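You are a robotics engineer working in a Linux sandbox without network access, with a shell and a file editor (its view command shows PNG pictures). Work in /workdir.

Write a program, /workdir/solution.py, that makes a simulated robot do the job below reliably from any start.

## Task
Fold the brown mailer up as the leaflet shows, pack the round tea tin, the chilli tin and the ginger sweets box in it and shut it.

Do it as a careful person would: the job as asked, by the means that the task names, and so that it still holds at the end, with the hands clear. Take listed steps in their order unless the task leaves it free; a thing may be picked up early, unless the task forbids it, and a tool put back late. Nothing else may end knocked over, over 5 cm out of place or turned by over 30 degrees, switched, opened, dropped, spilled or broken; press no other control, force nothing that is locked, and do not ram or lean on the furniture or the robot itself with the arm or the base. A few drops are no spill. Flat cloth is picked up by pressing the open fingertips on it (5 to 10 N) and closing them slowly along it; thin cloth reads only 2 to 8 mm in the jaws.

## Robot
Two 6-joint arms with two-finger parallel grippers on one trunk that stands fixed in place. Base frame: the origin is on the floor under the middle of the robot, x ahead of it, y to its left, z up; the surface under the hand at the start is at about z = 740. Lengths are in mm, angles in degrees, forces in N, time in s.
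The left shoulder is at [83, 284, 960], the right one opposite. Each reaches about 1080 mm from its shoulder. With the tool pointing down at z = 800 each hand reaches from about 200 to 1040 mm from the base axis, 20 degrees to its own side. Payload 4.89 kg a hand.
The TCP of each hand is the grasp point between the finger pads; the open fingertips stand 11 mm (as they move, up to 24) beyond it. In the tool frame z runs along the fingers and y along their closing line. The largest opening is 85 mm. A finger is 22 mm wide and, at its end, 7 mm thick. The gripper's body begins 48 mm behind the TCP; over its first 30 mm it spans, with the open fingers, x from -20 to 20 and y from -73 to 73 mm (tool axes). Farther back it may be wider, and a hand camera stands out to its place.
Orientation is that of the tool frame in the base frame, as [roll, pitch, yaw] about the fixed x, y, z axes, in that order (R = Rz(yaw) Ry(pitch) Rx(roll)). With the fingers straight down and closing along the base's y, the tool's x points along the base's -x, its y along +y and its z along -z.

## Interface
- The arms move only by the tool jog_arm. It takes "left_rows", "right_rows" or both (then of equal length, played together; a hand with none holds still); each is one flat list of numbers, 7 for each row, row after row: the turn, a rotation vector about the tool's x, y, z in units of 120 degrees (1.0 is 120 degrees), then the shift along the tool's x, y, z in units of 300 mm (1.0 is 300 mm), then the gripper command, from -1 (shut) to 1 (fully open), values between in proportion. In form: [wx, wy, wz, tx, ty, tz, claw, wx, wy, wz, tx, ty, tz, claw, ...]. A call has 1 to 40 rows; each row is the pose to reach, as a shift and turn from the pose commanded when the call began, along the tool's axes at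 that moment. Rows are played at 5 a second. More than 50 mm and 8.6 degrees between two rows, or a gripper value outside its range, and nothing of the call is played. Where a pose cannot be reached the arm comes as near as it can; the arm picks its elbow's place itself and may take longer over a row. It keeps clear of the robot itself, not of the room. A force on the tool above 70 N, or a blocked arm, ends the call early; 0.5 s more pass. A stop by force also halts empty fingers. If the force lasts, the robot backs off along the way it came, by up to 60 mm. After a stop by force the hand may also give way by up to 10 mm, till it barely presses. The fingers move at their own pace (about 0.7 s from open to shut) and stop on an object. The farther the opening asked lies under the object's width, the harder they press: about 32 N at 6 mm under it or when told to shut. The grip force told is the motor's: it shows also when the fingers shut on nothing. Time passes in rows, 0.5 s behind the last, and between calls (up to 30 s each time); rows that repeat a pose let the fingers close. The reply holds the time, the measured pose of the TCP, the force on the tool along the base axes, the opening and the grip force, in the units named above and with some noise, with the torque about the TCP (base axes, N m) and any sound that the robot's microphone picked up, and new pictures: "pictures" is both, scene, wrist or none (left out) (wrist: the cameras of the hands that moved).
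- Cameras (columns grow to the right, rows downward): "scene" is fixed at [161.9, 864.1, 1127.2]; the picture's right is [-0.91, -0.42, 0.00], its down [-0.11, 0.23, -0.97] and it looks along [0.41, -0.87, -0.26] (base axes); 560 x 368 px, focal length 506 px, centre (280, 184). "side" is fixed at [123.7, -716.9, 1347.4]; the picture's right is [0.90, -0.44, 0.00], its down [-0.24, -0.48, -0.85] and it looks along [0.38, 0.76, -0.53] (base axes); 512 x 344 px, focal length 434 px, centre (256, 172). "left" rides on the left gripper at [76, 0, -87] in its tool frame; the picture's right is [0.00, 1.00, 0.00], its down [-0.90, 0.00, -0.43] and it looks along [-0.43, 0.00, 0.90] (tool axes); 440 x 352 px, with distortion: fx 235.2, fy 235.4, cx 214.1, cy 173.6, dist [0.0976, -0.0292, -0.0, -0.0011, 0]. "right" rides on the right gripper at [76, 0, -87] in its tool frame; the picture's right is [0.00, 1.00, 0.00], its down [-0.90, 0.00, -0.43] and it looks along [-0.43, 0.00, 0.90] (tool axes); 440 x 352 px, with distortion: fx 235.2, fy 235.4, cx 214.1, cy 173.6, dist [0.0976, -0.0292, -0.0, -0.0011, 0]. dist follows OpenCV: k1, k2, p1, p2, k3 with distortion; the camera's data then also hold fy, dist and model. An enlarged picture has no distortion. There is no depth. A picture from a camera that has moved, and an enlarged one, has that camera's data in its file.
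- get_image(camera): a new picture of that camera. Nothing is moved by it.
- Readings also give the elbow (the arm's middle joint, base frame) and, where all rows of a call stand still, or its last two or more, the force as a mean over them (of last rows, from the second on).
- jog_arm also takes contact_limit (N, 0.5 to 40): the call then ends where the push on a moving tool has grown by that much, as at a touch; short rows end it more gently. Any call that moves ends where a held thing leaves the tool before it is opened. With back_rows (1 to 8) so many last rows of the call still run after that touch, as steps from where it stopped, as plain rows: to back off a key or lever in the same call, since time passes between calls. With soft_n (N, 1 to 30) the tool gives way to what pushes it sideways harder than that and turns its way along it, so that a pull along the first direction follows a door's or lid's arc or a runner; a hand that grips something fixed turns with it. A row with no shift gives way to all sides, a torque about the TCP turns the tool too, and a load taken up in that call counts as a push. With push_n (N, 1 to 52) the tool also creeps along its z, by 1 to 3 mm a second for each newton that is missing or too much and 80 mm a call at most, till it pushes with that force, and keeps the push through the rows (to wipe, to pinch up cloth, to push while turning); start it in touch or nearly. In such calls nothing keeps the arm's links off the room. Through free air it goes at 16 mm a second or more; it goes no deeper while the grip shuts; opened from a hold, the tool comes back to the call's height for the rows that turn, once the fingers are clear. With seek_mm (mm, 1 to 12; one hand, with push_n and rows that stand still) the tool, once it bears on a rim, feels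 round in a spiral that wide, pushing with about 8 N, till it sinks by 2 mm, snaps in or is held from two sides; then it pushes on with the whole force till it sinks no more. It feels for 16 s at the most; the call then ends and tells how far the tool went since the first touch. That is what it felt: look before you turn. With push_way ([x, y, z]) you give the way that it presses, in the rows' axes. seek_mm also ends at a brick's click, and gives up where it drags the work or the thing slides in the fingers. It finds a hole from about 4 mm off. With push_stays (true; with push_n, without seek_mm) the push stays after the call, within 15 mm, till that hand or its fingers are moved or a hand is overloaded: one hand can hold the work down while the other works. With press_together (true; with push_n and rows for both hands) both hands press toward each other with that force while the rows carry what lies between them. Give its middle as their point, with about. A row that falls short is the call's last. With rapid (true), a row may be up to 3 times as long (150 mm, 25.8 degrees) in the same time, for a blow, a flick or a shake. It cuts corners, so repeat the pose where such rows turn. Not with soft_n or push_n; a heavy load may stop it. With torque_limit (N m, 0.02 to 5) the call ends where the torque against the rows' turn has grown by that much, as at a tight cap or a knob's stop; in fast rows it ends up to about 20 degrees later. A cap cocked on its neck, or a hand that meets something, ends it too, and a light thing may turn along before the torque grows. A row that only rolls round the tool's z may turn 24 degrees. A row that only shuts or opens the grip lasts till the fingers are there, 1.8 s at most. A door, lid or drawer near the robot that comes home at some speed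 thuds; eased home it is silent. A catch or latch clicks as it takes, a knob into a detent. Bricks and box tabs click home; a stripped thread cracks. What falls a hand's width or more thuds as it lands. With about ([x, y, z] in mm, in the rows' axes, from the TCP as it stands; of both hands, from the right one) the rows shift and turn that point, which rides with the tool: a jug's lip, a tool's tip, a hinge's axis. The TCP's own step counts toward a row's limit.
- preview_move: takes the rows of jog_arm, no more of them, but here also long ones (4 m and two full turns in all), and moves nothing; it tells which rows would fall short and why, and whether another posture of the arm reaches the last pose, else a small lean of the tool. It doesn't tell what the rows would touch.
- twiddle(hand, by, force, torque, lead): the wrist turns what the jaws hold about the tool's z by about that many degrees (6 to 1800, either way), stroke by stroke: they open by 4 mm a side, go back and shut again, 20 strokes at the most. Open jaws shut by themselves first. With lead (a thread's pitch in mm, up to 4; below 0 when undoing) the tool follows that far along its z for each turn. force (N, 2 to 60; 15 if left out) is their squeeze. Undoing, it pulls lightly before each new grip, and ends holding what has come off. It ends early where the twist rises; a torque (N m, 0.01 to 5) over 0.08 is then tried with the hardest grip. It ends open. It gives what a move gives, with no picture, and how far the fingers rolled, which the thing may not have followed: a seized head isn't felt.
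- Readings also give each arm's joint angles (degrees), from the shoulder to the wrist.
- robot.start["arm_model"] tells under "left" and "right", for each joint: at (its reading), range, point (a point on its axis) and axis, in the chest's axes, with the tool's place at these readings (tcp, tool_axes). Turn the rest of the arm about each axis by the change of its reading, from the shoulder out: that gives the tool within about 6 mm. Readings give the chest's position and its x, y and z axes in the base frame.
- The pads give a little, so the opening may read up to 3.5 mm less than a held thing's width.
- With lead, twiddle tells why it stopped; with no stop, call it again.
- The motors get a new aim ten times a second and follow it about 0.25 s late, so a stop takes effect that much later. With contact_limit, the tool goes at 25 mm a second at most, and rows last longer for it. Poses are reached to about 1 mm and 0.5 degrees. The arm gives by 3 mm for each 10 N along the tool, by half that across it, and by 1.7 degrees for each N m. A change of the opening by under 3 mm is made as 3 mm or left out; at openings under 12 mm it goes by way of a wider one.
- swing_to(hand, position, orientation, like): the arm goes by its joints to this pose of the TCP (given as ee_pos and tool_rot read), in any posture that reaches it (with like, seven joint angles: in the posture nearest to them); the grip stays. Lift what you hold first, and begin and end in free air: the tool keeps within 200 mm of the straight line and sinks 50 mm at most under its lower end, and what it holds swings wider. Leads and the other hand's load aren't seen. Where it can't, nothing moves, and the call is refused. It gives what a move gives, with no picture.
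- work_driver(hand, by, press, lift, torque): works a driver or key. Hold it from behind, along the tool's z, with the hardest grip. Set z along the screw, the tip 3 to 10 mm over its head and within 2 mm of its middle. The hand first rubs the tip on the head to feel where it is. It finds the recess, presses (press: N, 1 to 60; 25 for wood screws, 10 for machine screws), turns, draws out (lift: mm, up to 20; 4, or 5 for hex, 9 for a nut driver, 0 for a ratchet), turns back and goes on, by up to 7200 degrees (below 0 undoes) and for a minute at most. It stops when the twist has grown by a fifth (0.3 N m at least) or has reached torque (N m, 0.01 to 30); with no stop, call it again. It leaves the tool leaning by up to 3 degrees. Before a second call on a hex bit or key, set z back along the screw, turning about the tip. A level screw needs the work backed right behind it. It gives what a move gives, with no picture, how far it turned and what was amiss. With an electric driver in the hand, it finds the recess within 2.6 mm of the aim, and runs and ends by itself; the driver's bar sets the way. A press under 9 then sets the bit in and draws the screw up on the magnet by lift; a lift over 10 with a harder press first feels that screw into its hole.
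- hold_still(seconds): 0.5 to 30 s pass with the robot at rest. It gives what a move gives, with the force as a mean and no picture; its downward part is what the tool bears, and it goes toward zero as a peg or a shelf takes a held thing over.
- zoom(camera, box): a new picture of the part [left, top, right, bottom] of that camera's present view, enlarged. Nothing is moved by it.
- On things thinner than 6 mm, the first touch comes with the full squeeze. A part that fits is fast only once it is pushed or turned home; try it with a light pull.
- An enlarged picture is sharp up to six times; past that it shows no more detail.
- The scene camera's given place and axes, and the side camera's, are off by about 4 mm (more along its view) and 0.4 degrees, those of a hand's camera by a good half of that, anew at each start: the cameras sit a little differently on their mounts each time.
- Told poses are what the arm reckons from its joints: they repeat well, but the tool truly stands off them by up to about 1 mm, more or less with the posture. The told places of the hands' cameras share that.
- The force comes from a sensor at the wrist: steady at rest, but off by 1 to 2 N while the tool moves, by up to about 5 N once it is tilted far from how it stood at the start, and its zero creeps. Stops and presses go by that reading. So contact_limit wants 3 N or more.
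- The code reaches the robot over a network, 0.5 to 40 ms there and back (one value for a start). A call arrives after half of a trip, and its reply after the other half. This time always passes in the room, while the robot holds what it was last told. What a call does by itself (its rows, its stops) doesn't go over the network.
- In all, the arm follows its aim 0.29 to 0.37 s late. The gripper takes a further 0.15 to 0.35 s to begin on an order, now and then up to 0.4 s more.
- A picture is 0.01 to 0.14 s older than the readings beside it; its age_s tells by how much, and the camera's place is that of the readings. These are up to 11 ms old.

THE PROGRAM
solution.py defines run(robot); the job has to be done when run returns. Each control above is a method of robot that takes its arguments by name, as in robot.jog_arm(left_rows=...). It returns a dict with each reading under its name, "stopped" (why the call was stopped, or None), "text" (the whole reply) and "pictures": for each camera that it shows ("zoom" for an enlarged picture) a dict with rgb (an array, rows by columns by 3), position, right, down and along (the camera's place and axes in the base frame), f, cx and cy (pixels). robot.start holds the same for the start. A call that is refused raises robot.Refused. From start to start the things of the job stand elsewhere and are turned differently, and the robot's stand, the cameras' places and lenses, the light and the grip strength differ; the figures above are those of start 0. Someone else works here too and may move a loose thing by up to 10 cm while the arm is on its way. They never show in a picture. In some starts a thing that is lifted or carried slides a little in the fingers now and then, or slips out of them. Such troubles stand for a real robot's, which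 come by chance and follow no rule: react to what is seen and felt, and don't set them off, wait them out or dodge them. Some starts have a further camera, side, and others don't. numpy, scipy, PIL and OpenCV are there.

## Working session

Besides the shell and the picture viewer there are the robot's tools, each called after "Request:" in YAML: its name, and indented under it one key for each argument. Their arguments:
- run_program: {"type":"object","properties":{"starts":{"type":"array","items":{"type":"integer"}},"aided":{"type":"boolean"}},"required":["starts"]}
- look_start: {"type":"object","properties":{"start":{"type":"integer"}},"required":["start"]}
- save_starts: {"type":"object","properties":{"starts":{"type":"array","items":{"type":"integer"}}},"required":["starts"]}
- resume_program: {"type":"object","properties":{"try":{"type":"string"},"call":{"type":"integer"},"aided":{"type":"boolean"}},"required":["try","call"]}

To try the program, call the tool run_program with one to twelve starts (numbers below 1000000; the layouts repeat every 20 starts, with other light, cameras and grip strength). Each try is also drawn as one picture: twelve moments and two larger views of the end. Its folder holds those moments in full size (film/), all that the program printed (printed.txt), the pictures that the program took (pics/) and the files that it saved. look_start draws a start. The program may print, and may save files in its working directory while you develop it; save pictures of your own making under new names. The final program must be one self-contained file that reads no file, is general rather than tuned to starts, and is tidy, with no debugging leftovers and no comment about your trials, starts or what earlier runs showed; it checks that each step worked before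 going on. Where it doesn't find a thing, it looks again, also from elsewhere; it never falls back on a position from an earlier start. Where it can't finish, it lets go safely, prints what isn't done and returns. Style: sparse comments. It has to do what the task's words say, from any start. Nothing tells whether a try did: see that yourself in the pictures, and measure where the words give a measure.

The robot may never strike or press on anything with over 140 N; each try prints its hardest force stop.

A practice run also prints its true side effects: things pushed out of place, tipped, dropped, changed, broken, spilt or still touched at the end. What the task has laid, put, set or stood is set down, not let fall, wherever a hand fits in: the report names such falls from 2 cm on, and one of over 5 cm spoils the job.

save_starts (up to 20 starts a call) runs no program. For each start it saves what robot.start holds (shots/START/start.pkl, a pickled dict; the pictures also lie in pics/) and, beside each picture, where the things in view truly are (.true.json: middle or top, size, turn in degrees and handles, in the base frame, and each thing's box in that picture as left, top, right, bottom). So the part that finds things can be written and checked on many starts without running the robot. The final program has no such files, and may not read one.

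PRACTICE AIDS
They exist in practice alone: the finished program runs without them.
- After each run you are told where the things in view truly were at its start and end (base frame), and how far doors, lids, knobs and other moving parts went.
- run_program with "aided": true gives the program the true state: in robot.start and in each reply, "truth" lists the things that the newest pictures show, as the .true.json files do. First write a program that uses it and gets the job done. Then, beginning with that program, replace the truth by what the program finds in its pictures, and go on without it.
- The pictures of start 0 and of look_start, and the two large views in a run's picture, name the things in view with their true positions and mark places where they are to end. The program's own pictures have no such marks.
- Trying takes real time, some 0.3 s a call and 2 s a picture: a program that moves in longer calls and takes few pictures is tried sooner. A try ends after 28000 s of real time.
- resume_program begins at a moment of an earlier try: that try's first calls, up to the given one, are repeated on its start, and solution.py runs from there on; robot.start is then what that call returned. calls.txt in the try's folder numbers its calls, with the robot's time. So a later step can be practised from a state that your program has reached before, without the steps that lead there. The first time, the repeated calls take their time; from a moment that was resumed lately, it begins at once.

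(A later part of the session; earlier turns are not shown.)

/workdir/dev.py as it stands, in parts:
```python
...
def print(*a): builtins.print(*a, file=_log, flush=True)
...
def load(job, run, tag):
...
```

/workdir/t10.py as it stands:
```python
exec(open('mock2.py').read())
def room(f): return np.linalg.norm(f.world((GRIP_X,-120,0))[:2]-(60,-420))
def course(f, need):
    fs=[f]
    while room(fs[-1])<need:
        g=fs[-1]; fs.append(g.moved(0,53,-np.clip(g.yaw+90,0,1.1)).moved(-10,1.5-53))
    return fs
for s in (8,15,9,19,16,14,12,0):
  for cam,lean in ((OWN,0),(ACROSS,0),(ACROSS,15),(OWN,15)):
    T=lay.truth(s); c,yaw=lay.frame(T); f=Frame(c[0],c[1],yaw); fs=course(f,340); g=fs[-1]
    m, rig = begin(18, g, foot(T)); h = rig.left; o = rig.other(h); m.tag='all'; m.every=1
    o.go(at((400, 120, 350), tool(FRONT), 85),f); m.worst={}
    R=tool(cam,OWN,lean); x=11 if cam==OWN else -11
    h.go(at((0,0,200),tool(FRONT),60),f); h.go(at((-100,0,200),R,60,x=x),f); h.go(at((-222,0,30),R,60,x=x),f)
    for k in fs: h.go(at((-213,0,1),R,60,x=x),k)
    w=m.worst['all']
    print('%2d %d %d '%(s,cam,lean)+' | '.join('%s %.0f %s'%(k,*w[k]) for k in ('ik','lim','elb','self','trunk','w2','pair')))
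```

```bash
cd /workdir; cat src/f_job.py; cat dev.py; cat exp_main.py; cat L M
```

```text
class Job(Rig):
    def __init__(self, robot):
        super().__init__(robot)
        self.fixes = {camera: np.zeros(6) for camera in ('left', 'right', 'scene', 'side')}
        self.tea = Good('round tea tin', 'blue', 49, 49, 22)
        self.chilli = Good('chilli tin', 'red', 43, 43, 24)
        self.ginger = Good('ginger sweets box', 'yellow', 70, 42, 20)
        self.goods = [self.tea, self.chilli, self.ginger]
        self.plan = self.station = None

    def view(self, hand, pose=None, frame=None):
        if pose is not None:
            hand.go([pose, pose], frame, step=45, turn=8)
        return View(hand.name, self.robot.get_image(camera=hand.name)['pictures'][hand.name])

    def aside(self, hand):
        hand.go(at((400, 20, 310), tool(FRONT), 85), step=45, turn=8)

    def survey(self):
        views = [View(camera, picture) for camera, picture in self.reply['pictures'].items()]
        for hand in (self.left, self.right):
            hand.go(hand.now().moved(z=320 - hand.now().tip()[2]))
        blank = Plan(views, self.fixes).find_blank()
        for x, y in ((80, 50), (300, 50), (80, 250)):
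            if blank is None:
                views += [self.view(hand, at((x + 80, y, 330), tool(FRONT), 85)) for hand in (self.left, self.right)]
                blank = Plan(views, self.fixes).find_blank()
        if blank is None:
            raise Trouble('the mailer was not found')
        self.box = Frame(*blank.world((0, 75, 0))[:2], -90)
        for hand in (self.right, self.left):
            self.aside(self.other(hand))
            for _ in range(2):
                near = [self.view(hand, at((0, 0, 300), tool(camera), 85)) for camera in (OWN, FRONT, ACROSS)]
                blank = Plan(near, self.fixes).find_blank() or blank
                place, share = fit_mailer(near, self.fixes, FLAT, blank, calibrate=True)
                if share > 0.6:
                    break
            views += near
        views.append(self.view(self.left, at((330, 10, 300), tool(FRONT), 85)))
        self.box, self.plan = place, Plan(views, self.fixes)
        for good in self.goods:
            if not self.spot(good, views[-4:]):
                self.search(good)
        self.choose_places()

    def choose_places(self):
        """Where both arms have room, given the leaflet at the back."""
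        free = np.uint8(self.plan.table + self.plan.card >= 1)
        for good in self.goods:
            cv2.circle(free, self.plan.cell(good.frame.origin)[::-1], int((good.radius + 30) / Plan.CELL), 1, -1)
        free = cv2.morphologyEx(free, cv2.MORPH_CLOSE, np.ones((4, 4), np.uint8))
        x = self.box.origin[0]
        (row, first), (_, last) = self.plan.cell(vec(x + 230, -320)), self.plan.cell(vec(x, 0))
        blocked = np.flatnonzero((free[row:, first:last] == 0).sum(1) >= 4)
        limit = x + 230 + Plan.CELL * (blocked[0] if len(blocked) else 100)
        x = np.clip(limit - 190, 410, 480)
        self.station = Frame(x, np.interp(x, [410, 480], [-125, -145]), np.interp(x, [410, 480], [-82, -88]))

    def spot(self, good, views, floor=0):
        found = [good.find(view, self.fixes[view.camera], floor) for view in views]
        found = [item for item in found if item and item[0] < 1.3]
        if found:
            good.frame = min(found, key=lambda item: item[0])[1]
        return bool(found)

    def search(self, good):
        square = Frame(*self.box.origin[:2], -90)
        self.left.go(self.left.now().moved(z=max(0, 290 - self.left.now().tip()[2])))
        for x, y, camera in ((330, 60, FRONT), (330, -60, FRONT), (200, 0, OWN), (520, 60, FRONT), (330, 200, FRONT)):
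            if self.spot(good, [self.view(self.left, at((x, y, 300), tool(camera), 85), square)]):
                return
        raise Trouble(f'the {good.name} was not found')

    def locate(self, hand, folds):
        """Finds the mailer again, wherever it has got to."""
        views = []
        for camera in (FRONT, OWN):
            if not views:
                hand.go(hand.now().moved(z=max(0, 250 - hand.now().tip()[2])), step=45)
            views.append(self.view(hand, at((0, 40 if folds else 75, 280), tool(camera), 85)))
            place, share = fit_mailer(views, self.fixes, folds, self.box)
            if share < 0.6:
                starts = [self.box.moved(x, y) for x in (-70, 0, 70) for y in (-70, 0, 70)]
                place, share = max((fit_mailer(views, self.fixes, folds, start) for start in starts), key=lambda item: item[1])
            if share >= 0.6:
                self.box = place
                return views[-1]
        raise Trouble('the mailer does not look as it should')

    def pick(self, good):
        hand = self.left
        for _ in range(5):
            aim = good.frame
            over = at((0, 0, good.height + 85), SLANT, 85)
            hand.go(hand.now().moved(z=max(0, 100 - hand.now().tip()[2])))
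            if not self.spot(good, [self.view(hand, over, aim)]):
                self.search(good)
                continue
            if np.linalg.norm(good.frame.origin - aim.origin) > 30:
                continue
            others = [other for other in self.goods if other is not good]
            if good.round:
                turns = [Frame(*good.frame.origin[:2], -90 + turn) for turn in (0, 25, -25, 50, -50, 80, -80)]
                good.frame = max(turns, key=lambda frame: min(finger_room(good, frame, others), 8))
            if grasp(hand, good):
                return
        raise Trouble(f'the {good.name} could not be picked up')

    def in_the_way(self, point, radius):
        x, y, _ = self.station.local(point)
        return x > -(285 if y < 130 + radius else 170) - radius

    def parking_place(self, good):
        room = distance_to(self.plan.table < 1) * Plan.CELL
        places = [vec(x, y, TABLE) for x in range(300, 720, 10) for y in range(60, 420, 10)]
        places = [p for p in places if not self.in_the_way(p, good.radius + 10) and room[self.plan.cell(p)] > good.radius + 15
                  and all(other.distance(p[None])[0] > good.radius + 30 for other in self.goods if other is not good)]
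        if not places:
            raise Trouble(f'no free place for the {good.name}')
        return Frame(*min(places, key=lambda p: np.linalg.norm(p - good.frame.origin))[:2], -90)

    def clear_way(self):
        for good in sorted(self.goods, key=lambda good: -good.frame.origin[1]):
            for _ in range(3):
                if not self.in_the_way(good.frame.origin, good.radius):
                    break
                self.pick(good)
                place = self.parking_place(good)
                above = at((0, 0, good.height + 19), SLANT, good.width)
                way = [self.left.now(place).moved(z=32), above, above.moved(z=-24)]
                if set_down(self.left, good, way, place) is None:
                    self.search(good)
                else:
                    good.frame = place
                    self.left.go(above.moved(z=70).open(good.width + 5), place)

    def place_blank(self):
        self.left.go(self.left.now().moved(z=max(0, 150 - self.left.now().tip()[2])))
        self.left.go(REST.moved(80, 0, 40), self.station)
        for _ in range(4):
            self.locate(self.right, FLAT)
            if not cramped(self.right, self.box):
                return
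            push_blank(self.right)
        raise Trouble('the blank could not be brought within reach')

    def stand_walls(self):
        raise_base(self.right, self.left)
        lay_base(self.right)
        slide_to(self.right, self.station)
        set_walls(self.right, self.left)
        self.locate(self.right, WALLS)
        self.right.go(REST)

    def fold_ears(self):
        left, right = self.left, self.right
        press(right, 50, -9, 22)
        for end in (1, -1):
            fold_ear(left, end)
        left.go(REST)
        press(left, 50, -9, 22)
        leave(right)
        for end in (1, -1):
            fold_ear(right, end)
        square_walls(right)

    def roll_sides(self):
        self.lock_side(self.right)
        clamp(self.right)
        leave(self.left)
        self.lock_side(self.left)
        self.left.go(REST)
        unclamp(self.right)

    def lock_side(self, hand):
        pry_side(hand)
        roll_side(hand)
        heard = self.clicks
        for _ in range(3):
            click_side(hand)
            seat_side(hand)
            if self.clicks > heard:
                return
            hand.go([astride(40, 75)] * 3 + [astride(40, 14.5, 76)])
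        raise Trouble(f'the {hand.name} wall did not click home')

    def pack(self):
        hand = self.left
        self.locate(self.right, TRAY)
        self.right.go(REST.moved(z=60))
        for good, (x, y), slant, push in ((self.tea, (17, 23), 15, (-25, 1.5)), (self.ginger, (-20, 1), 15, (17, -8)),
                                          (self.chilli, (20, -22), 4, None)):
            for _ in range(3):
                self.pick(good)
                spot = at((x, y, good.height - 10), tool(FRONT, FRONT, slant), good.width)
                gate = at((190, -5, good.height + 70), SLANT, good.width)
                height = set_down(hand, good, [hand.now().moved(z=80), gate, spot.moved(z=80), spot.moved(z=30)], self.box)
                if height is not None:
                    break
                self.search(good)
            good.frame = self.box.moved(-x, y)
            if push:
                nudge(hand, *push, y)
            hand.go(hand.now().moved(z=max(0, 100 - hand.now().tip()[2])))
            hand.go(gate.open(hand.aim.w))
        view = self.locate(hand, TRAY)
        for good in self.goods:
            self.spot(good, [view], 3)
        hand.go(REST.moved(z=60))

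    def fold_lid(self):
        left, right = self.left, self.right
        clamp(left)
        slide_to(left, Frame(max(self.station.origin[0], 470), -140, -90))
        fold_wing(right)
        clamp(right)
        unclamp(left)
        fold_wing(left)
        fold_flap(left)
        unclamp(right)

    def shut(self):
        bear_on_wall(self.right)
        tuck_lid(self.left)
        self.left.go(REST)
        leave(self.right)
        self.locate(self.right, SHUT)
        self.right.go(REST)

    def steps(self):
        return [self.survey, self.clear_way, self.place_blank, self.stand_walls, self.fold_ears, self.roll_sides,
                self.pack, self.fold_lid, self.shut]


def run(robot):
    job = Job(robot)
    for step in job.steps():
        step()
# development hooks: logging, truth snaps, resume
import builtins, pickle, os, traceback, functools
from PIL import Image
np.set_printoptions(precision=1, suppress=True, linewidth=200, formatter={'float': lambda x: '%.1f' % x})
_log = open('log.txt', 'a')
def print(*a): builtins.print(*a, file=_log, flush=True)
class Spy:
    def __init__(s, robot): s._r = robot; s.start = dict(robot.start); s.start.setdefault('arm_model', {'left': {'point': [[60, 420, 0]]}, 'right': {'point': [[60, -420, 0]]}}); s.Refused = robot.Refused; s.n = 0; s.truth = {}; s.job = None; s.last = {}
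    def __getattr__(s, k):
        f = getattr(s._r, k)
        def g(**kw):
            r = f(**kw); s.n += 1; s.last = {t['name']: t for t in r.get('truth', [])} if r.get('pictures') else {}
            s.truth.update(s.last)
            extra = [l for l in r['text'].split('\n') if l and not l.startswith(('time', 'left_', 'right_', 'chest', 'left joints', 'right joints', 'stops so far'))]
            if k in ('jog_arm', 'hold_still') and extra and 'as was asked' not in r['text']: print('  [%d]' % s.n, str(extra)[:230])
            return r
        return g
def fr(f): return '(%.1f,%.1f,%.1f)' % (*f.origin[:2], f.yaw)
def show(job, tag='', hands='lr'):
    print('[%d] %s' % (job.robot.n, tag), *['| %s %s F%s w%.0f' % (h.name[0], h.real().tip(), h.force(), h.read('opening')) for h in (job.left, job.right) if h.name[0] in hands])
def delta(job, force=False):
    o = []; seen = job.__dict__.setdefault('seen', {})
    for k, t in sorted(job.robot.last.items()):
        if 'now' in t and k.startswith('brown'):
            if abs(t['now'] - seen.get(k, 0)) > 2.5: o.append('%s %.0f' % (k[13:].replace('right ', 'R').replace('left ', 'L').replace(' wall', '').replace('wall ', ''), t['now'])); seen[k] = t['now']
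        elif k == 'brown mailer':
            v = np.r_[job.box.local(t['centre'])[:2], wrap(t['yaw'] - job.box.yaw, 180), t['tilt']]
            if force or abs(v - seen.get(k, 99)).max() > 1.2: o.insert(0, 'box%s' % v); seen[k] = v
    return ', '.join(o)
def snap(job, tag, p=(0, 0, 50), size=380, cam='scene'):
    if not SNAP: return
    c = job.fixed[cam if cam in job.fixed else 'scene']; cam = cam if cam in job.fixed else 'scene'; d = job.box.world(p) - c['position']; z = d @ c['along']
    u, v = c['f'] * d @ c['right'] / z + c['cx'], c['f'] * d @ c['down'] / z + c['cy']
    Ht, Wd = c['rgb'].shape[:2]; a = min(Wd / 2, c['f'] * size / z / 2); b = a * Ht / Wd
    u = min(max(u, a), Wd - a); v = min(max(v, b), Ht - b)
    r = job.robot.zoom(camera=cam, box=[int(u - a), int(v - b), int(u + a), int(v + b)]); os.makedirs('s', exist_ok=True)
    Image.fromarray(r['pictures']['zoom']['rgb']).save('s/%03d_%s.png' % (job.robot.n, tag))
    print('   <%d %s>' % (job.robot.n, tag), delta(job))
def keep(job, tag):
    d = {k: v for k, v in job.__dict__.items() if k not in ('robot', 'reply', 'left', 'right', 'goods', 'tea', 'chilli', 'ginger')}
    flat = lambda v: ('F', v.origin, v.yaw) if isinstance(v, Frame) else ('P', v.__dict__) if isinstance(v, Plan) else ('V', v)
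    pickle.dump(dict(n=job.robot.n, d={k: flat(v) for k, v in d.items()}, aim=[(h.aim.p, h.aim.R, h.aim.w) for h in (job.left, job.right)], goods=[flat(g.frame) for g in job.goods]), open('mark_%s.pkl' % tag, 'wb'))
def load(job, run, tag):
    import glob
    s = pickle.load(open(glob.glob('/workdir/runs/%s*/mark_%s.pkl' % (run, tag))[0], 'rb'))
    def un(v):
        if v[0] == 'F': return Frame(*v[1][:2], v[2], v[1][2])
        if v[0] == 'P': p = Plan.__new__(Plan); p.__dict__.update(v[1]); return p
        return v[1]
    job.__dict__.update({k: un(v) for k, v in s['d'].items()}); job.robot.n = s['n']
    for h, a in zip((job.left, job.right), s['aim']): h.aim = Pose(*a)
    for g, v in zip(job.goods, s['goods']): g.frame = un(v)
def watch(name, picture=True):
    f = globals()[name]
    @functools.wraps(f)
    def g(hand, *a, **k):
        r = f(hand, *a, **k); job = hand.rig
        show(job, '%s %s%s' % (name, hand.name[0], '' if r is None else ' -> %s' % (np.round(r, 1) if isinstance(r, float) else r)), hand.name[0])
        if picture: snap(job, name + hand.name[0])
        return r
    globals()[name] = g
_feel, _fit, _spot, _locate = Hand.feel, fit_mailer, Job.spot, Job.locate
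def feel(s, start, way, **k): r = _feel(s, start, way, **k); print('   feel', way, r and round(r, 1)); return r
def fit_mailer(views, fixes, folds, frame, calibrate=False):
    f, sh = _fit(views, fixes, folds, frame, calibrate)
    if calibrate or sh > 0.5: print('   fit', fr(f), 'share %.2f' % sh, np.round(fixes[views[0].camera], 2).tolist() if calibrate else '')
    return f, sh
def spot(s, good, views, floor=0):
    r = _spot(s, good, views, floor); t = s.robot.truth.get(good.name)
    print('   spot', good.name[:6], r and fr(good.frame), 'err %s' % (good.frame.origin[:2] - t['centre'][:2]) if r and t else '', 'in box %s' % s.box.local(good.frame.origin)[:2] if floor and r else ''); return r
def locate(s, hand, folds):
    was = s.box; v = _locate(s, hand, folds); print('   locate moved', was.local(s.box.origin)[:2], '%.1f' % (s.box.yaw - was.yaw), delta(s, True)); return v
Hand.feel, Job.spot, Job.locate = feel, spot, locate
def play(robot, first=None, last=None, resume=None, job=None):
    if job is None: job = Job(Spy(robot)); job.fixed = {k: p for k, p in robot.start.get('pictures', {}).items() if k in ('scene', 'side')}
    if resume: load(job, *resume)
    steps = job.steps(); names = [s.__name__ for s in steps]
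    try:
        for step in steps[names.index(first) if first else 0:names.index(last) + 1 if last else None]:
            keep(job, step.__name__); print('-- %s n=%d t=%.0f' % (step.__name__, job.robot.n, job.reply['time'])); step()
            if step.__name__ == 'survey': print('   box', fr(job.box), 'station', fr(job.station))
        keep(job, 'end'); print('-- end n=%d t=%.0f' % (job.robot.n, job.reply['time']))
    except Exception:
        print(traceback.format_exc()[-600:]); show(job, 'FAIL'); globals()['SNAP'] = True; snap(job, 'fail', size=600); snap(job, 'fail', size=600, cam='side')
    return job
SNAP = True
def begin(robot, resume):
    job = Job(Spy(robot)); job.fixed = {k: p for k, p in robot.start.get('pictures', {}).items() if k in ('scene', 'side')}
    load(job, *resume); return job
def truebox(job):
    r = job.robot.zoom(camera='scene', box=[200, 100, 560, 330]); t = job.robot.truth['brown mailer']
    return Frame(*t['centre'][:2], job.box.yaw + wrap(t['yaw'] - job.box.yaw, 180))
def TRACE(hand, tag, p=(0, 0, 50), size=380): show(hand.rig, tag, hand.name[0]); snap(hand.rig, tag, p, size)
for n in ('push_blank', 'raise_base', 'lay_base', 'slide_to', 'set_walls', 'fold_ear', 'square_walls', 'pry_side', 'roll_side', 'click_side', 'seat_side', 'fold_wing', 'fold_flap', 'tuck_lid'): watch(n)
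for n in ('press', 'grasp', 'set_down', 'nudge', 'clamp', 'bear_on_wall'): watch(n, False)

#!/bin/bash
d=$(ls -d /workdir/runs/* | tail -1); echo $d; cat $d/log.txt
#!/bin/bash
# M cols scale [patterns]
d=$(ls -d /workdir/runs/* | tail -1); c=$1; s=$2; shift; shift
if [ $# = 0 ]; then f=$(ls $d/s/*); else f=""; for p in "$@"; do f="$f $(ls $d/s/*$p*)"; done; fi
python3 /workdir/mont.py /workdir/v/m.png $c $s $f
```

View /workdir/start0/pics/000_scene.png

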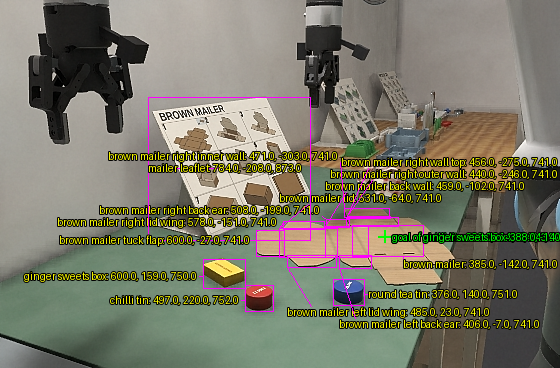

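```bash
cd /workdir; ls runs | tail -5; cat runs/062_start16/log.txt | tail -50; ls runs/062_start16; cat exp.py | tail -20; cat shots/16/pics/*scene*.true.json | python3 -c "
import json,sys
d=json.load(sys.stdin)
for t in (d if isinstance(d,list) else d.get('things',d)): print(str(t)[:260])" | grep -v "brown mailer " | head -20
```

```text
059_start16
060_start16
061_start16
062_start16
063_start16
  [177] ['heard: click, click']
[180] click_side r | r [83.4 -4.1 75.0] F[0.7 -0.3 -0.4] w30
   <181 click_sider> box[-1.1 1.8 -0.1 0.0], Rfront ear 90, Rinner 97, Rtop 82
[184] seat_side r | r [83.7 -3.4 89.5] F[0.3 0.2 0.1] w0
   <185 seat_sider> Rinner 88, Rtop 91
[186] clamp r | r [83.8 -21.9 39.7] F[0.6 -1.9 0.5] w10
   feel [0.0 0.0 -1.0] 3.9
   feel [-1.0 0.0 0.0] 6.7
[205] pry_side l | l [200.0 -0.4 41.2] F[-0.3 0.1 0.1] w40
   <206 pry_sidel> Linner 7, Ltop 24
  [208] ['stopped in row 29 (left hand): the held thing left the tool; the commanded pose is now the measured one']
[209] roll_side l | l [74.4 -4.3 16.7] F[0.4 -0.6 -0.6] w30
   <210 roll_sidel> Linner 54, Louter 90, Ltop 99
  [213] ['heard: click, click']
[214] click_side l | l [84.0 -3.6 76.2] F[0.3 -0.4 -0.6] w30
   <215 click_sidel> Linner 98, Ltop 81
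[218] seat_side l | l [84.0 -3.4 91.0] F[-0.1 -0.3 -0.6] w0
   <219 seat_sidel> Linner 91, Ltop 88
-- pack n=221 t=560
   fit (478.0,-140.2,-86.1) share 0.91 
   locate moved [-1.8 2.9] -0.2 box[0.8 -0.1 0.1 0.0], back 89
   spot round  (451.3,180.1,-90.7) err [0.3 0.1] 
[231] grasp l -> True | l [321.1 -4.4 10.3] F[-0.2 -0.5 0.4] w49
  [234] ['stopped in row 5 (left hand): the held thing left the tool; the commanded pose is now the measured one']
[236] set_down l | l [17.1 22.2 133.6] F[-0.0 -0.8 -0.6] w59
   spot round  (472.6,-7.2,-85.9) err [-0.4 -1.2] 
   spot round  (470.9,-6.9,-92.6) err [-2.1 -0.9] 
[245] grasp l -> False | l [133.9 0.9 94.1] F[-0.4 -0.7 -0.5] w69
   spot round  (471.8,-6.4,-92.5) err [-1.2 -0.4] 
[251] grasp l -> False | l [134.6 1.3 93.0] F[-0.3 -0.8 -0.3] w69
   spot round  (471.4,-6.3,-91.3) err [-1.6 -0.3] 
[257] grasp l -> False | l [134.5 1.1 93.3] F[-0.2 -0.7 -0.4] w69
   spot round  (473.7,-6.1,-94.8) err [0.7 -0.1] 
[263] grasp l -> False | l [133.6 3.8 93.4] F[-0.4 -0.4 -0.5] w69
   spot round  (472.3,-6.6,-86.8) err [-0.7 -0.6] 
[269] grasp l -> False | l [133.8 1.7 93.2] F[-0.0 -0.8 -0.4] w69
Traceback (most recent call last):
  File "dev.py", line 80, in play
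    keep(job, step.__name__); print('-- %s n=%d t=%.0f' % (step.__name__, job.robot.n, job.reply['time'])); step()
                                                                                                            ~~~~^^
  File "sol.py", line 1029, in pack
    self.pick(good)
    ~~~~~~~~~^^^^^^
  File "sol.py", line 942, in pick
    raise Trouble(f'the {good.name} could not be picked up')
Trouble: the round tea tin could not be picked up

[269] FAIL | l [133.8 1.7 93.2] F[-0.0 -0.8 -0.4] w69 | r [229.8 -10.5 250.9] F[-0.3 0.0 -1.2] w0
   <270 fail> box[6.9 1.5 2.1 0.0]
   <271 fail> 
calls.txt
dev.py
exp.py
film
film.png
log.txt
mark_pack.pkl
mark_roll_sides.pkl
pics
printed.txt
s
sol.py
solution.py
def main(robot):
    job = begin(robot, ('062', 'pack')); hand = job.left; job.box = Frame(478, -140.2, -86.1); good = job.tea
    hand.aim = hand.measured().open(39); job.right.aim = job.right.measured()
    spot = at((17, 23, good.height - 10), tool(FRONT, FRONT, 15), good.width).moved(z=80).open(39)
    def state(t):
        show(job, t, 'l'); snap(job, t, (-120, 0, 70), 300); print('    tea', job.box.local(job.robot.truth[good.name]['centre']), job.robot.truth[good.name].get('tilt'), hand.read('finger_force'))
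    state('gate'); a = hand.now()
    for k in range(1, 7):
        hand.go(a.toward(spot, k / 6)); state('k%d' % k)
{'name': 'brown mailer', 'centre': [359.0, -289.0, 741.0], 'size': [176.0, 108.0, 3.0], 'yaw': -71.0, 'tilt': 0, 'foot_top_z': [740.0, 743.0], 'box': [171, 243, 293, 311]}
{'name': 'round tea tin', 'centre': [299.0, -29.0, 751.0], 'size': [49.0, 49.0, 22.0], 'yaw': 169.0, 'tilt': 0, 'foot_top_z': [740.0, 762.0], 'box': [147, 204, 173, 223]}
{'name': 'chilli tin', 'centre': [398.0, 8.0, 752.0], 'size': [43.0, 43.0, 24.0], 'yaw': -73.0, 'tilt': 0, 'foot_top_z': [740.0, 764.0], 'box': [193, 190, 214, 208]}
{'name': 'ginger sweets box', 'centre': [502.0, -30.0, 750.0], 'size': [70.0, 42.0, 20.0], 'yaw': 119.0, 'tilt': 0, 'foot_top_z': [740.0, 760.0], 'box': [238, 189, 275, 210]}
{'name': 'mailer leaflet', 'centre': [750.0, -261.0, 873.0], 'size': [420.0, 193.0, 265.0], 'yaw': -96.0, 'tilt': 0, 'foot_top_z': [740.0, 1005.0], 'box': [331, 76, 554, 291]}
```

```bash
cd /workdir; wc -l geo.py model.py mock2.py t10.py kin.py; sed -n 1,80p geo.py; sed -n 1,60p mock2.py
```

```text
   19 geo.py
   91 model.py
   14 mock2.py
   17 t10.py
   76 kin.py
  217 total
import json,glob,pickle,numpy as np,collections
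A=collections.defaultdict(lambda:collections.defaultdict(list))
for s in range(20):
    T={}
    for f in glob.glob(f'shots/{s}/pics/*.true.json'):
        for t in json.load(open(f))['things']: T[t['name']]=t
    m=T['brown mailer'];c=np.array(m['centre'])
    v=np.array(T['brown mailer tuck flap']['centre'])-c if 'brown mailer tuck flap' in T else None
    a=np.radians(m['yaw']) if v is None else np.arctan2(v[1],v[0])-np.pi/2
    R=np.array([[np.cos(a),-np.sin(a),0],[np.sin(a),np.cos(a),0],[0,0,1]])
    for n,t in T.items():
        l=lambda p:R.T@(np.array(p)-c)
        if 'pivot' in t:
            A[n]['c'].append(l(t['centre']));A[n]['p'].append(l(t['pivot']))
            for h in t.get('handles',[]):A[n]['h'].append(l(h))
        elif 'centre' in t: A[n]['c'].append(l(t['centre']))
        else: A[n]['c'].append(l(t['top']))
for n in sorted(A):
    print(n,len(A[n]['c']),{k:np.round(np.mean(v,0)[:2],1).tolist() for k,v in A[n].items()}, np.round(np.min(A[n]['c'],0)[:2]),np.round(np.max(A[n]['c'],0)[:2]))
import sys, glob
for f in sorted(glob.glob('/workdir/src/*.py')): exec(open(f).read())
import model, lay
from model import Mock
Hand.feel = lambda s, start, way, **k: (s.go([start]), setattr(s, 'free_force', s.force()), 4. if way[2] else 6. if way[1] else 3.)[2]
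Hand.read = lambda s, w: max(3, s.rig.reply[s.name + '_opening']) if w == 'opening' else s.rig.reply[s.name + '_' + w]
def begin(start, frame, leaf):
    m = Mock(start, leaf=leaf, every=3); rig = Rig(m); rig.box = frame
    m.tag = 'home'; rig.left.go(REST.moved(z=100)); rig.right.go(REST.moved(z=100)); m.worst = {}
    return m, rig
def foot(T):
    L = T.get('mailer leaflet')
    if not L: return 760
    return L['centre'][0] - 97 - 210 * abs(sind(L['yaw'] + 90))
```

```bash
cd /workdir; cat model.py; cat t10.py
```

```text
import numpy as np, pickle, cv2
from scipy.spatial.transform import Rotation as Rot
from kin import *
from lay import truth, frame
def _m(p, s): return [(s * x, y) for x, y in p]
def rect(x0, x1, y0, y1): return [(x0, y0), (x1, y0), (x1, y1), (x0, y1)]
EAR = [(85, 57), (134.7, 57), (134.7, 94.7), (110, 108.7), (85, 110.7)]
PAN = {'base': (None, None, None, rect(-88, 88, -54, 54)),
       'front': ('base', (0, -54), (-1, 0), rect(-85, 85, -112.7, -54)), 'back': ('base', (0, 54), (1, 0), rect(-85, 85, 54, 113)),
       'lid': ('back', (0, 113), (1, 0), rect(-77, 77, 113, 217.3)), 'flap': ('lid', (0, 217.3), (1, 0), [(-72.3, 217.3), (72.3, 217.3), (72.3, 255), (60, 270), (-60, 270), (-72.3, 255)])}
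for n, s in (('R', 1), ('L', -1)):
    PAN[n + 'fe'] = ('front', (s * 85, 0), (0, -s), [(s * x, -y) for x, y in EAR]); PAN[n + 'be'] = ('back', (s * 85, 0), (0, -s), _m(EAR, s))
    PAN[n + 'wing'] = ('lid', (s * 77, 0), (0, -s), _m([(77, 116), (105, 130), (126.7, 160), (126.7, 193.5), (77, 210.5)], s))
    PAN[n + 'out'] = ('base', (s * 88, 0), (0, -s), _m(rect(88, 147.3, -55.3, 55.3), s)); PAN[n + 'top'] = (n + 'out', (s * 147.3, 0), (0, -s), _m(rect(147.3, 154, -52, 52), s))
    PAN[n + 'in'] = (n + 'top', (s * 154, 0), (0, -s), _m([(154, -51), (212, -48.3), (212, 48.3), (154, 51)], s))
def poses(a):
    T = {'base': (np.eye(3), np.zeros(3))}
    for k, (par, p, ax, _) in PAN.items():
        if par is None: continue
        R = Rot.from_rotvec(np.array([*ax, 0.]) * np.radians(a.get(k, 0))).as_matrix(); p = np.array([*p, 1.5]); R0, t0 = T[par]
        T[k] = (R0 @ R, t0 + R0 @ (p - R @ p))
    return T
def polyd(U, poly):
    a = np.array(poly, float); b = np.roll(a, -1, 0); v = b - a; d = U[:, None] - a
    k = np.clip((d * v).sum(-1) / (v * v).sum(-1), 0, 1); dist = np.linalg.norm(d - k[..., None] * v, axis=-1).min(1)
    cr = v[:, 0] * d[..., 1] - v[:, 1] * d[..., 0]
    return np.where((cr >= 0).all(1) | (cr <= 0).all(1), 0, dist)
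def clear(q, a, skip=(), lim=12):
    X = q.p + cloud(int(round(q.w / 2) * 2)) @ q.R.T; o = {'table': X[:, 2].min()}
    for k, (R, t) in poses(a).items():
        if k in skip: continue
        U = (X - t) @ R; m = np.abs(U[:, 2] - 1.5) < lim + 2
        if m.any(): o[k] = np.hypot(polyd(U[m, :2], PAN[k][3]), U[m, 2] - 1.5).min() - 1.5
    return {k: round(float(v), 1) for k, v in o.items() if v < lim}
def draw(items, out='/workdir/v/m.png', k=1.3):
    rows = []
    for qs, a in items:
        views = []
        for ax in (((1, 0, 0), (0, 0, 1)), ((0, 1, 0), (0, 0, 1)), ((1, 0, 0), (0, 1, 0))):
            im = np.full((int(300 * k), int(450 * k), 3), 255, np.uint8); B = np.array(ax, float); o = (225, 280 if ax[1][2] else 150)
            px = lambda X: ((X @ B.T * (1, -1) + o) * k).astype(np.int32)
            for q in qs:
                for p in px(q.p + cloud(int(round(q.w / 2) * 2)) @ q.R.T): cv2.circle(im, tuple(p), 1, (120, 120, 120))
            for n, (R, t) in poses(a).items(): cv2.polylines(im, [px(np.c_[PAN[n][3], np.full(len(PAN[n][3]), 1.5)] @ R.T + t)], True, (0, 80, 200), 1)
            views.append(im)
        rows.append(np.hstack(views))
    cv2.imwrite(out, np.vstack(rows))
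class Mock:
    states = None
    class Refused(Exception): pass
    def __init__(s, start, leaf=None, every=2):
        s.start = d = pickle.load(open('/workdir/shots/%d/start.pkl' % start, 'rb')); s.arm = {h: Arm(d, h) for h in ('left', 'right')}
        s.q = {h: a.q0.copy() for h, a in s.arm.items()}; s.w = {h: 85 for h in s.q}; s.tag = ''; s.worst = {}; s.t = 0; s.every = every
        s.cmd = {h: (np.array(d[h + '_ee_pos']), Rot.from_euler('xyz', d[h + '_tool_rot'], degrees=True).as_matrix()) for h in s.q}
        s.leaf = leaf; s.g = {h: geom(s.arm[h], s.q[h], 85) for h in s.q}
    def note(s, k, v, what=''):
        w = s.worst.setdefault(s.tag, {})
        if k not in w or v < w[k][0]: w[k] = (v, what)
    def reply(s):
        r = dict(stopped=None, text='', time=s.t)
        for h, (p, R) in s.cmd.items():
            r.update({h + '_ee_pos': p, h + '_tool_rot': Rot.from_matrix(R).as_euler('xyz', degrees=True), h + '_opening': max(s.w[h], 3), h + '_force': [0, 0, 0], h + '_moment': [0, 0, 0], h + '_finger_force': 30, h + '_joint angles': list(np.insert(s.q[h], 2, 0))})
        return r
    def hold_still(s, seconds): s.t += seconds; return s.reply()
    def jog_arm(s, left_rows=None, right_rows=None, **kw):
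        rows = {h: np.reshape(r, (-1, 7)) for h, r in (('left', left_rows), ('right', right_rows)) if r is not None}; c0 = dict(s.cmd); n = len(next(iter(rows.values())))
        for i in range(n):
            for h, r in rows.items():
                p, R = c0[h]; s.cmd[h] = (p + R @ r[i, 3:6] * 300, R @ Rot.from_rotvec(r[i, :3] * 120, degrees=True).as_matrix()); s.w[h] = (r[i, 6] + 1) * 42.5
            if i % s.every and i < n - 1: continue
            for h in rows:
                q0 = s.q[h]; s.q[h], e = s.arm[h].ik(*s.cmd[h], q0); q = s.q[h]; s.g[h] = g = geom(s.arm[h], q, s.w[h]); rng = s.arm[h].rng
                s.note('ik', -e, h[0]); m = np.minimum(q - rng[:, 0], rng[:, 1] - q); s.note('lim', m.min(), h[0] + str(m.argmin()))
                s.note('elb', q[2], h[0]); s.note('w2', min(abs(q[4]), 180 - abs(q[4])), h[0])
                d = selfdist(g); s.note('self', d[0], h[0] + ':' + d[1] + '/' + d[2])
                caps = np.vstack([np.c_[np.linspace(c[0], c[1], 5), np.full(5, c[2])] for k, c in g[0].items() if k in ('w1', 'w2', 'w2b', 'fore')] + [np.c_[g[1][::3], np.zeros(len(g[1][::3]))]])
                s.note('trunk', (np.hypot(caps[:, 0], caps[:, 1]) - caps[:, 3]).min(), h[0]); s.note('table', (caps[:, 2] - caps[:, 3])[:20].min() - 740, h[0])
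                if s.leaf is not None:
                    u, z = caps[:, 0] - s.leaf, caps[:, 2] - 740; t = np.clip(u * .454 + z * .891, 0, 297)
                    s.note('leaf', (np.hypot(u - t * .454, z - t * .891) * np.where((u * .891 - z * .454 > 0) & (t < 297), -1, 1) - caps[:, 3]).min(), h[0])
            st = s.states(s.tag) if s.states else None
            for h in rows if st else ():
                for k, v in clear(s.bot.Lc(s.P(*s.cmd[h], s.w[h])), st[0], st[1], 6).items(): s.note('hit ' + k, v, h[0] + str(s.bot.Lc(s.P(*s.cmd[h], s.w[h])).tip().round()))
            d = pairdist(s.g['left'], s.g['right']); s.note('pair', d[0], d[1] + '/' + d[2])
        s.t += n * .2 + .5
        return s.reply()
    def report(s, all=False):
        LIM = dict(ik=-1, lim=8, elb=25, w2=20, self=50, trunk=170, table=30, leaf=25, pair=45)
        for tag, w in s.worst.items():
            o = ['%s %.0f %s' % (k, *v) for k, v in w.items() if v[0] < LIM.get(k, 3) or all and k in ('pair', 'trunk', 'leaf')]
            if o: print('   %-10s' % tag, ' | '.join(o))
exec(open('mock2.py').read())
def room(f): return np.linalg.norm(f.world((GRIP_X,-120,0))[:2]-(60,-420))
def course(f, need):
    fs=[f]
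    while room(fs[-1])<need:
        g=fs[-1]; fs.append(g.moved(0,53,-np.clip(g.yaw+90,0,1.1)).moved(-10,1.5-53))
    return fs
for s in (8,15,9,19,16,14,12,0):
  for cam,lean in ((OWN,0),(ACROSS,0),(ACROSS,15),(OWN,15)):
    T=lay.truth(s); c,yaw=lay.frame(T); f=Frame(c[0],c[1],yaw); fs=course(f,340); g=fs[-1]
    m, rig = begin(18, g, foot(T)); h = rig.left; o = rig.other(h); m.tag='all'; m.every=1
    o.go(at((400, 120, 350), tool(FRONT), 85),f); m.worst={}
    R=tool(cam,OWN,lean); x=11 if cam==OWN else -11
    h.go(at((0,0,200),tool(FRONT),60),f); h.go(at((-100,0,200),R,60,x=x),f); h.go(at((-222,0,30),R,60,x=x),f)
    for k in fs: h.go(at((-213,0,1),R,60,x=x),k)
    w=m.worst['all']
    print('%2d %d %d '%(s,cam,lean)+' | '.join('%s %.0f %s'%(k,*w[k]) for k in ('ik','lim','elb','self','trunk','w2','pair')))
```

```bash
cd /workdir; cat kin.py | sed -n 1,76p
```

```text
import numpy as np, pickle
from scipy.spatial.transform import Rotation as Rot
IDX = [0, 1, 3, 4, 5, 6]
def rod(a, t):
    K = np.array([[0, -a[2], a[1]], [a[2], 0, -a[0]], [-a[1], a[0], 0]])
    return np.eye(3) + np.sin(t) * K + (1 - np.cos(t)) * K @ K
class Arm:
    def __init__(s, start, h):
        m = start['arm_model'][h]; c = np.array(start['chest position'])
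        s.q0 = np.array(m['at'])[IDX]; s.rng = np.array(m['range'])[IDX]
        s.P = np.array(m['point'])[IDX] + c; s.A = np.array(m['axis'])[IDX]; s.A /= np.linalg.norm(s.A, axis=1)[:, None]
        s.tcp = np.array(m['tcp']) + c; s.R = np.array(m['tool_axes']).T; s.h = h
    def fk(s, q):
        R, t = np.eye(3), np.zeros(3); P, Ax = [], []
        for i in range(6):
            P.append(R @ s.P[i] + t); Ax.append(R @ s.A[i])
            Ri = rod(s.A[i], np.radians(q[i] - s.q0[i]))
            t = t + R @ (s.P[i] - Ri @ s.P[i]); R = R @ Ri
        return R @ s.tcp + t, R @ s.R, np.array(P), np.array(Ax)
    def ik(s, p, R, q):
        q = np.array(q, float)
        for _ in range(40):
            p0, R0, P, Ax = s.fk(q)
            e = np.r_[p - p0, 300 * Rot.from_matrix(R @ R0.T).as_rotvec()]
            if np.abs(e).max() < 0.05: break
            J = np.vstack([np.cross(Ax, p0 - P).T, 300 * Ax.T])
            d = J.T @ np.linalg.solve(J @ J.T + 25 * np.eye(6), e)
            q += np.degrees(d) * min(1, 0.3 / np.abs(d).max())
        return q, np.abs(e).max()
    def caps(s, q):
        p, R, P, Ax = s.fk(q)
        u = lambda v: v / np.linalg.norm(v)
        n = u(P[1] - P[0]); up = np.array([0, 0, 1.]); el = P[2] + 131 * n; a = u(el - P[1]); f = u(P[3] - P[2]); z = R[:, 2]; c = P[5] - 100 * z; w = u(c - P[4])
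        return dict(shoulder=(P[0] - 100 * up, P[0] + 20 * up, 60), sh2=(P[1] - 100 * n, P[1] + 20 * n, 60), upper=(P[1], P[1] + 400 * a, 50),
                    elbow=(P[2] + 20 * n, P[2] + 140 * n, 55), fore=(P[2] + 10 * f, P[2] + 390 * f, 38), w1=(P[3] - 20 * n, P[3] + 120 * n, 40),
                    w2=(P[4] - 10 * w, P[4] + 110 * w, 40), w2b=(c - 20 * z, c + 60 * z, 40), hand=(p - 142 * z, p - 60 * z, 40))
def segdist(a, b, c, d):
    t = np.linspace(0, 1, 25)[:, None]; X = a + (b - a) * t; v = d - c
    k = np.clip((X - c) @ v / max(v @ v, 1e-9), 0, 1)[:, None]
    return np.linalg.norm(X - c - k * v, axis=1).min()
def capdist(A, B):
    return sorted((segdist(a[0], a[1], b[0], b[1]) - a[2] - b[2], i, j) for i, a in A.items() for j, b in B.items())
from functools import lru_cache
from scipy.spatial import cKDTree
def _box(lo, hi, st=6):
    g = [np.linspace(a, b, max(2, int(np.ceil((b - a) / st)) + 1)) for a, b in zip(lo, hi)]
    X = np.stack(np.meshgrid(*g, indexing='ij'), -1).reshape(-1, 3)
    return X[((X == lo) | (X == hi)).any(1)]
@lru_cache(200)
def cloud(w):
    r = 11 + np.sqrt(57.5**2 - (37 - (85 - w) / 2)**2) - 44; h = w / 2
    t = np.arctan2(44, 37) - np.arctan2(r + 33, 37 - (85 - w) / 2); t = -t
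    D = (30.6 + 31.7 * np.cos(t - 0.119), -83.5 + 31.7 * np.sin(t - 0.119)); K = (h + 25.5, r - 51); F = (h + 7.7, r - 44.5)
    def link(a, b, hx, rad):
        a, b = np.array(a), np.array(b); o = []
        for k in np.linspace(0, 1, int(np.linalg.norm(b - a) / 6) + 2):
            c = a + (b - a) * k
            o += [(x, c[0] + rad * np.cos(p), c[1] + rad * np.sin(p)) for x in np.linspace(-hx, hx, 4) for p in np.arange(0, 6.28, 1.047)]
        return np.array(o)
    f = np.vstack([_box((-11, h, r - 37.5), (11, h + 6.5, r), 4), _box((-7, h + 6.5, r - 42), (7, h + 13, r - 6.5)), link(K, D, 14, 6), link(K, F, 14, 6), link((13.2, -77.5), F, 19.5, 6), link((30.6, -83.5), D, 12, 6)])
    cyl = np.array([(37.5 * np.cos(p), 37.5 * np.sin(p), z) for p in np.arange(0, 6.28, .2) for z in np.arange(-155, -100, 7)])
    return np.vstack([f, f * (1, -1, 1), _box((-30, -42, -103), (30, 42, -75)), _box((-15, -13, -75), (15, 13, -50)), cyl, _box((-54, -16, -121), (-30, 16, -85)), _box((66, -15, -118), (100, 15, -85)), _box((37, -5, -112), (66, 5, -102))])
def ptseg(X, c):
    v = c[1] - c[0]; k = np.clip((X - c[0]) @ v / (v @ v), 0, 1)[:, None]
    return np.linalg.norm(X - c[0] - k * v, axis=1).min() - c[2]
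def geom(arm, q, w):
    p, R, _, _ = arm.fk(q); c = arm.caps(q); c.pop('hand')
    return c, p + cloud(int(round(w / 2) * 2)) @ R.T
def pairdist(a, b):
    o = capdist(a[0], b[0])[:1]
    o += [(ptseg(a[1], c), 'hand', k) for k, c in b[0].items()] + [(ptseg(b[1], c), k, 'hand') for k, c in a[0].items()]
    if np.linalg.norm(a[1].mean(0) - b[1].mean(0)) < 300: o.append((cKDTree(a[1]).query(b[1][::2], distance_upper_bound=80)[0].min(), 'hand', 'hand'))
    return min(o)
def selfdist(a):
    c = a[0]; base = {k: c[k] for k in ('shoulder', 'sh2', 'upper')}
    return min(capdist(base, {k: c[k] for k in ('w1', 'w2', 'w2b')})[:1] + [(ptseg(a[1], v), k, 'hand') for k, v in base.items()] + [(ptseg(a[1], c['fore']), 'fore', 'hand')])
```

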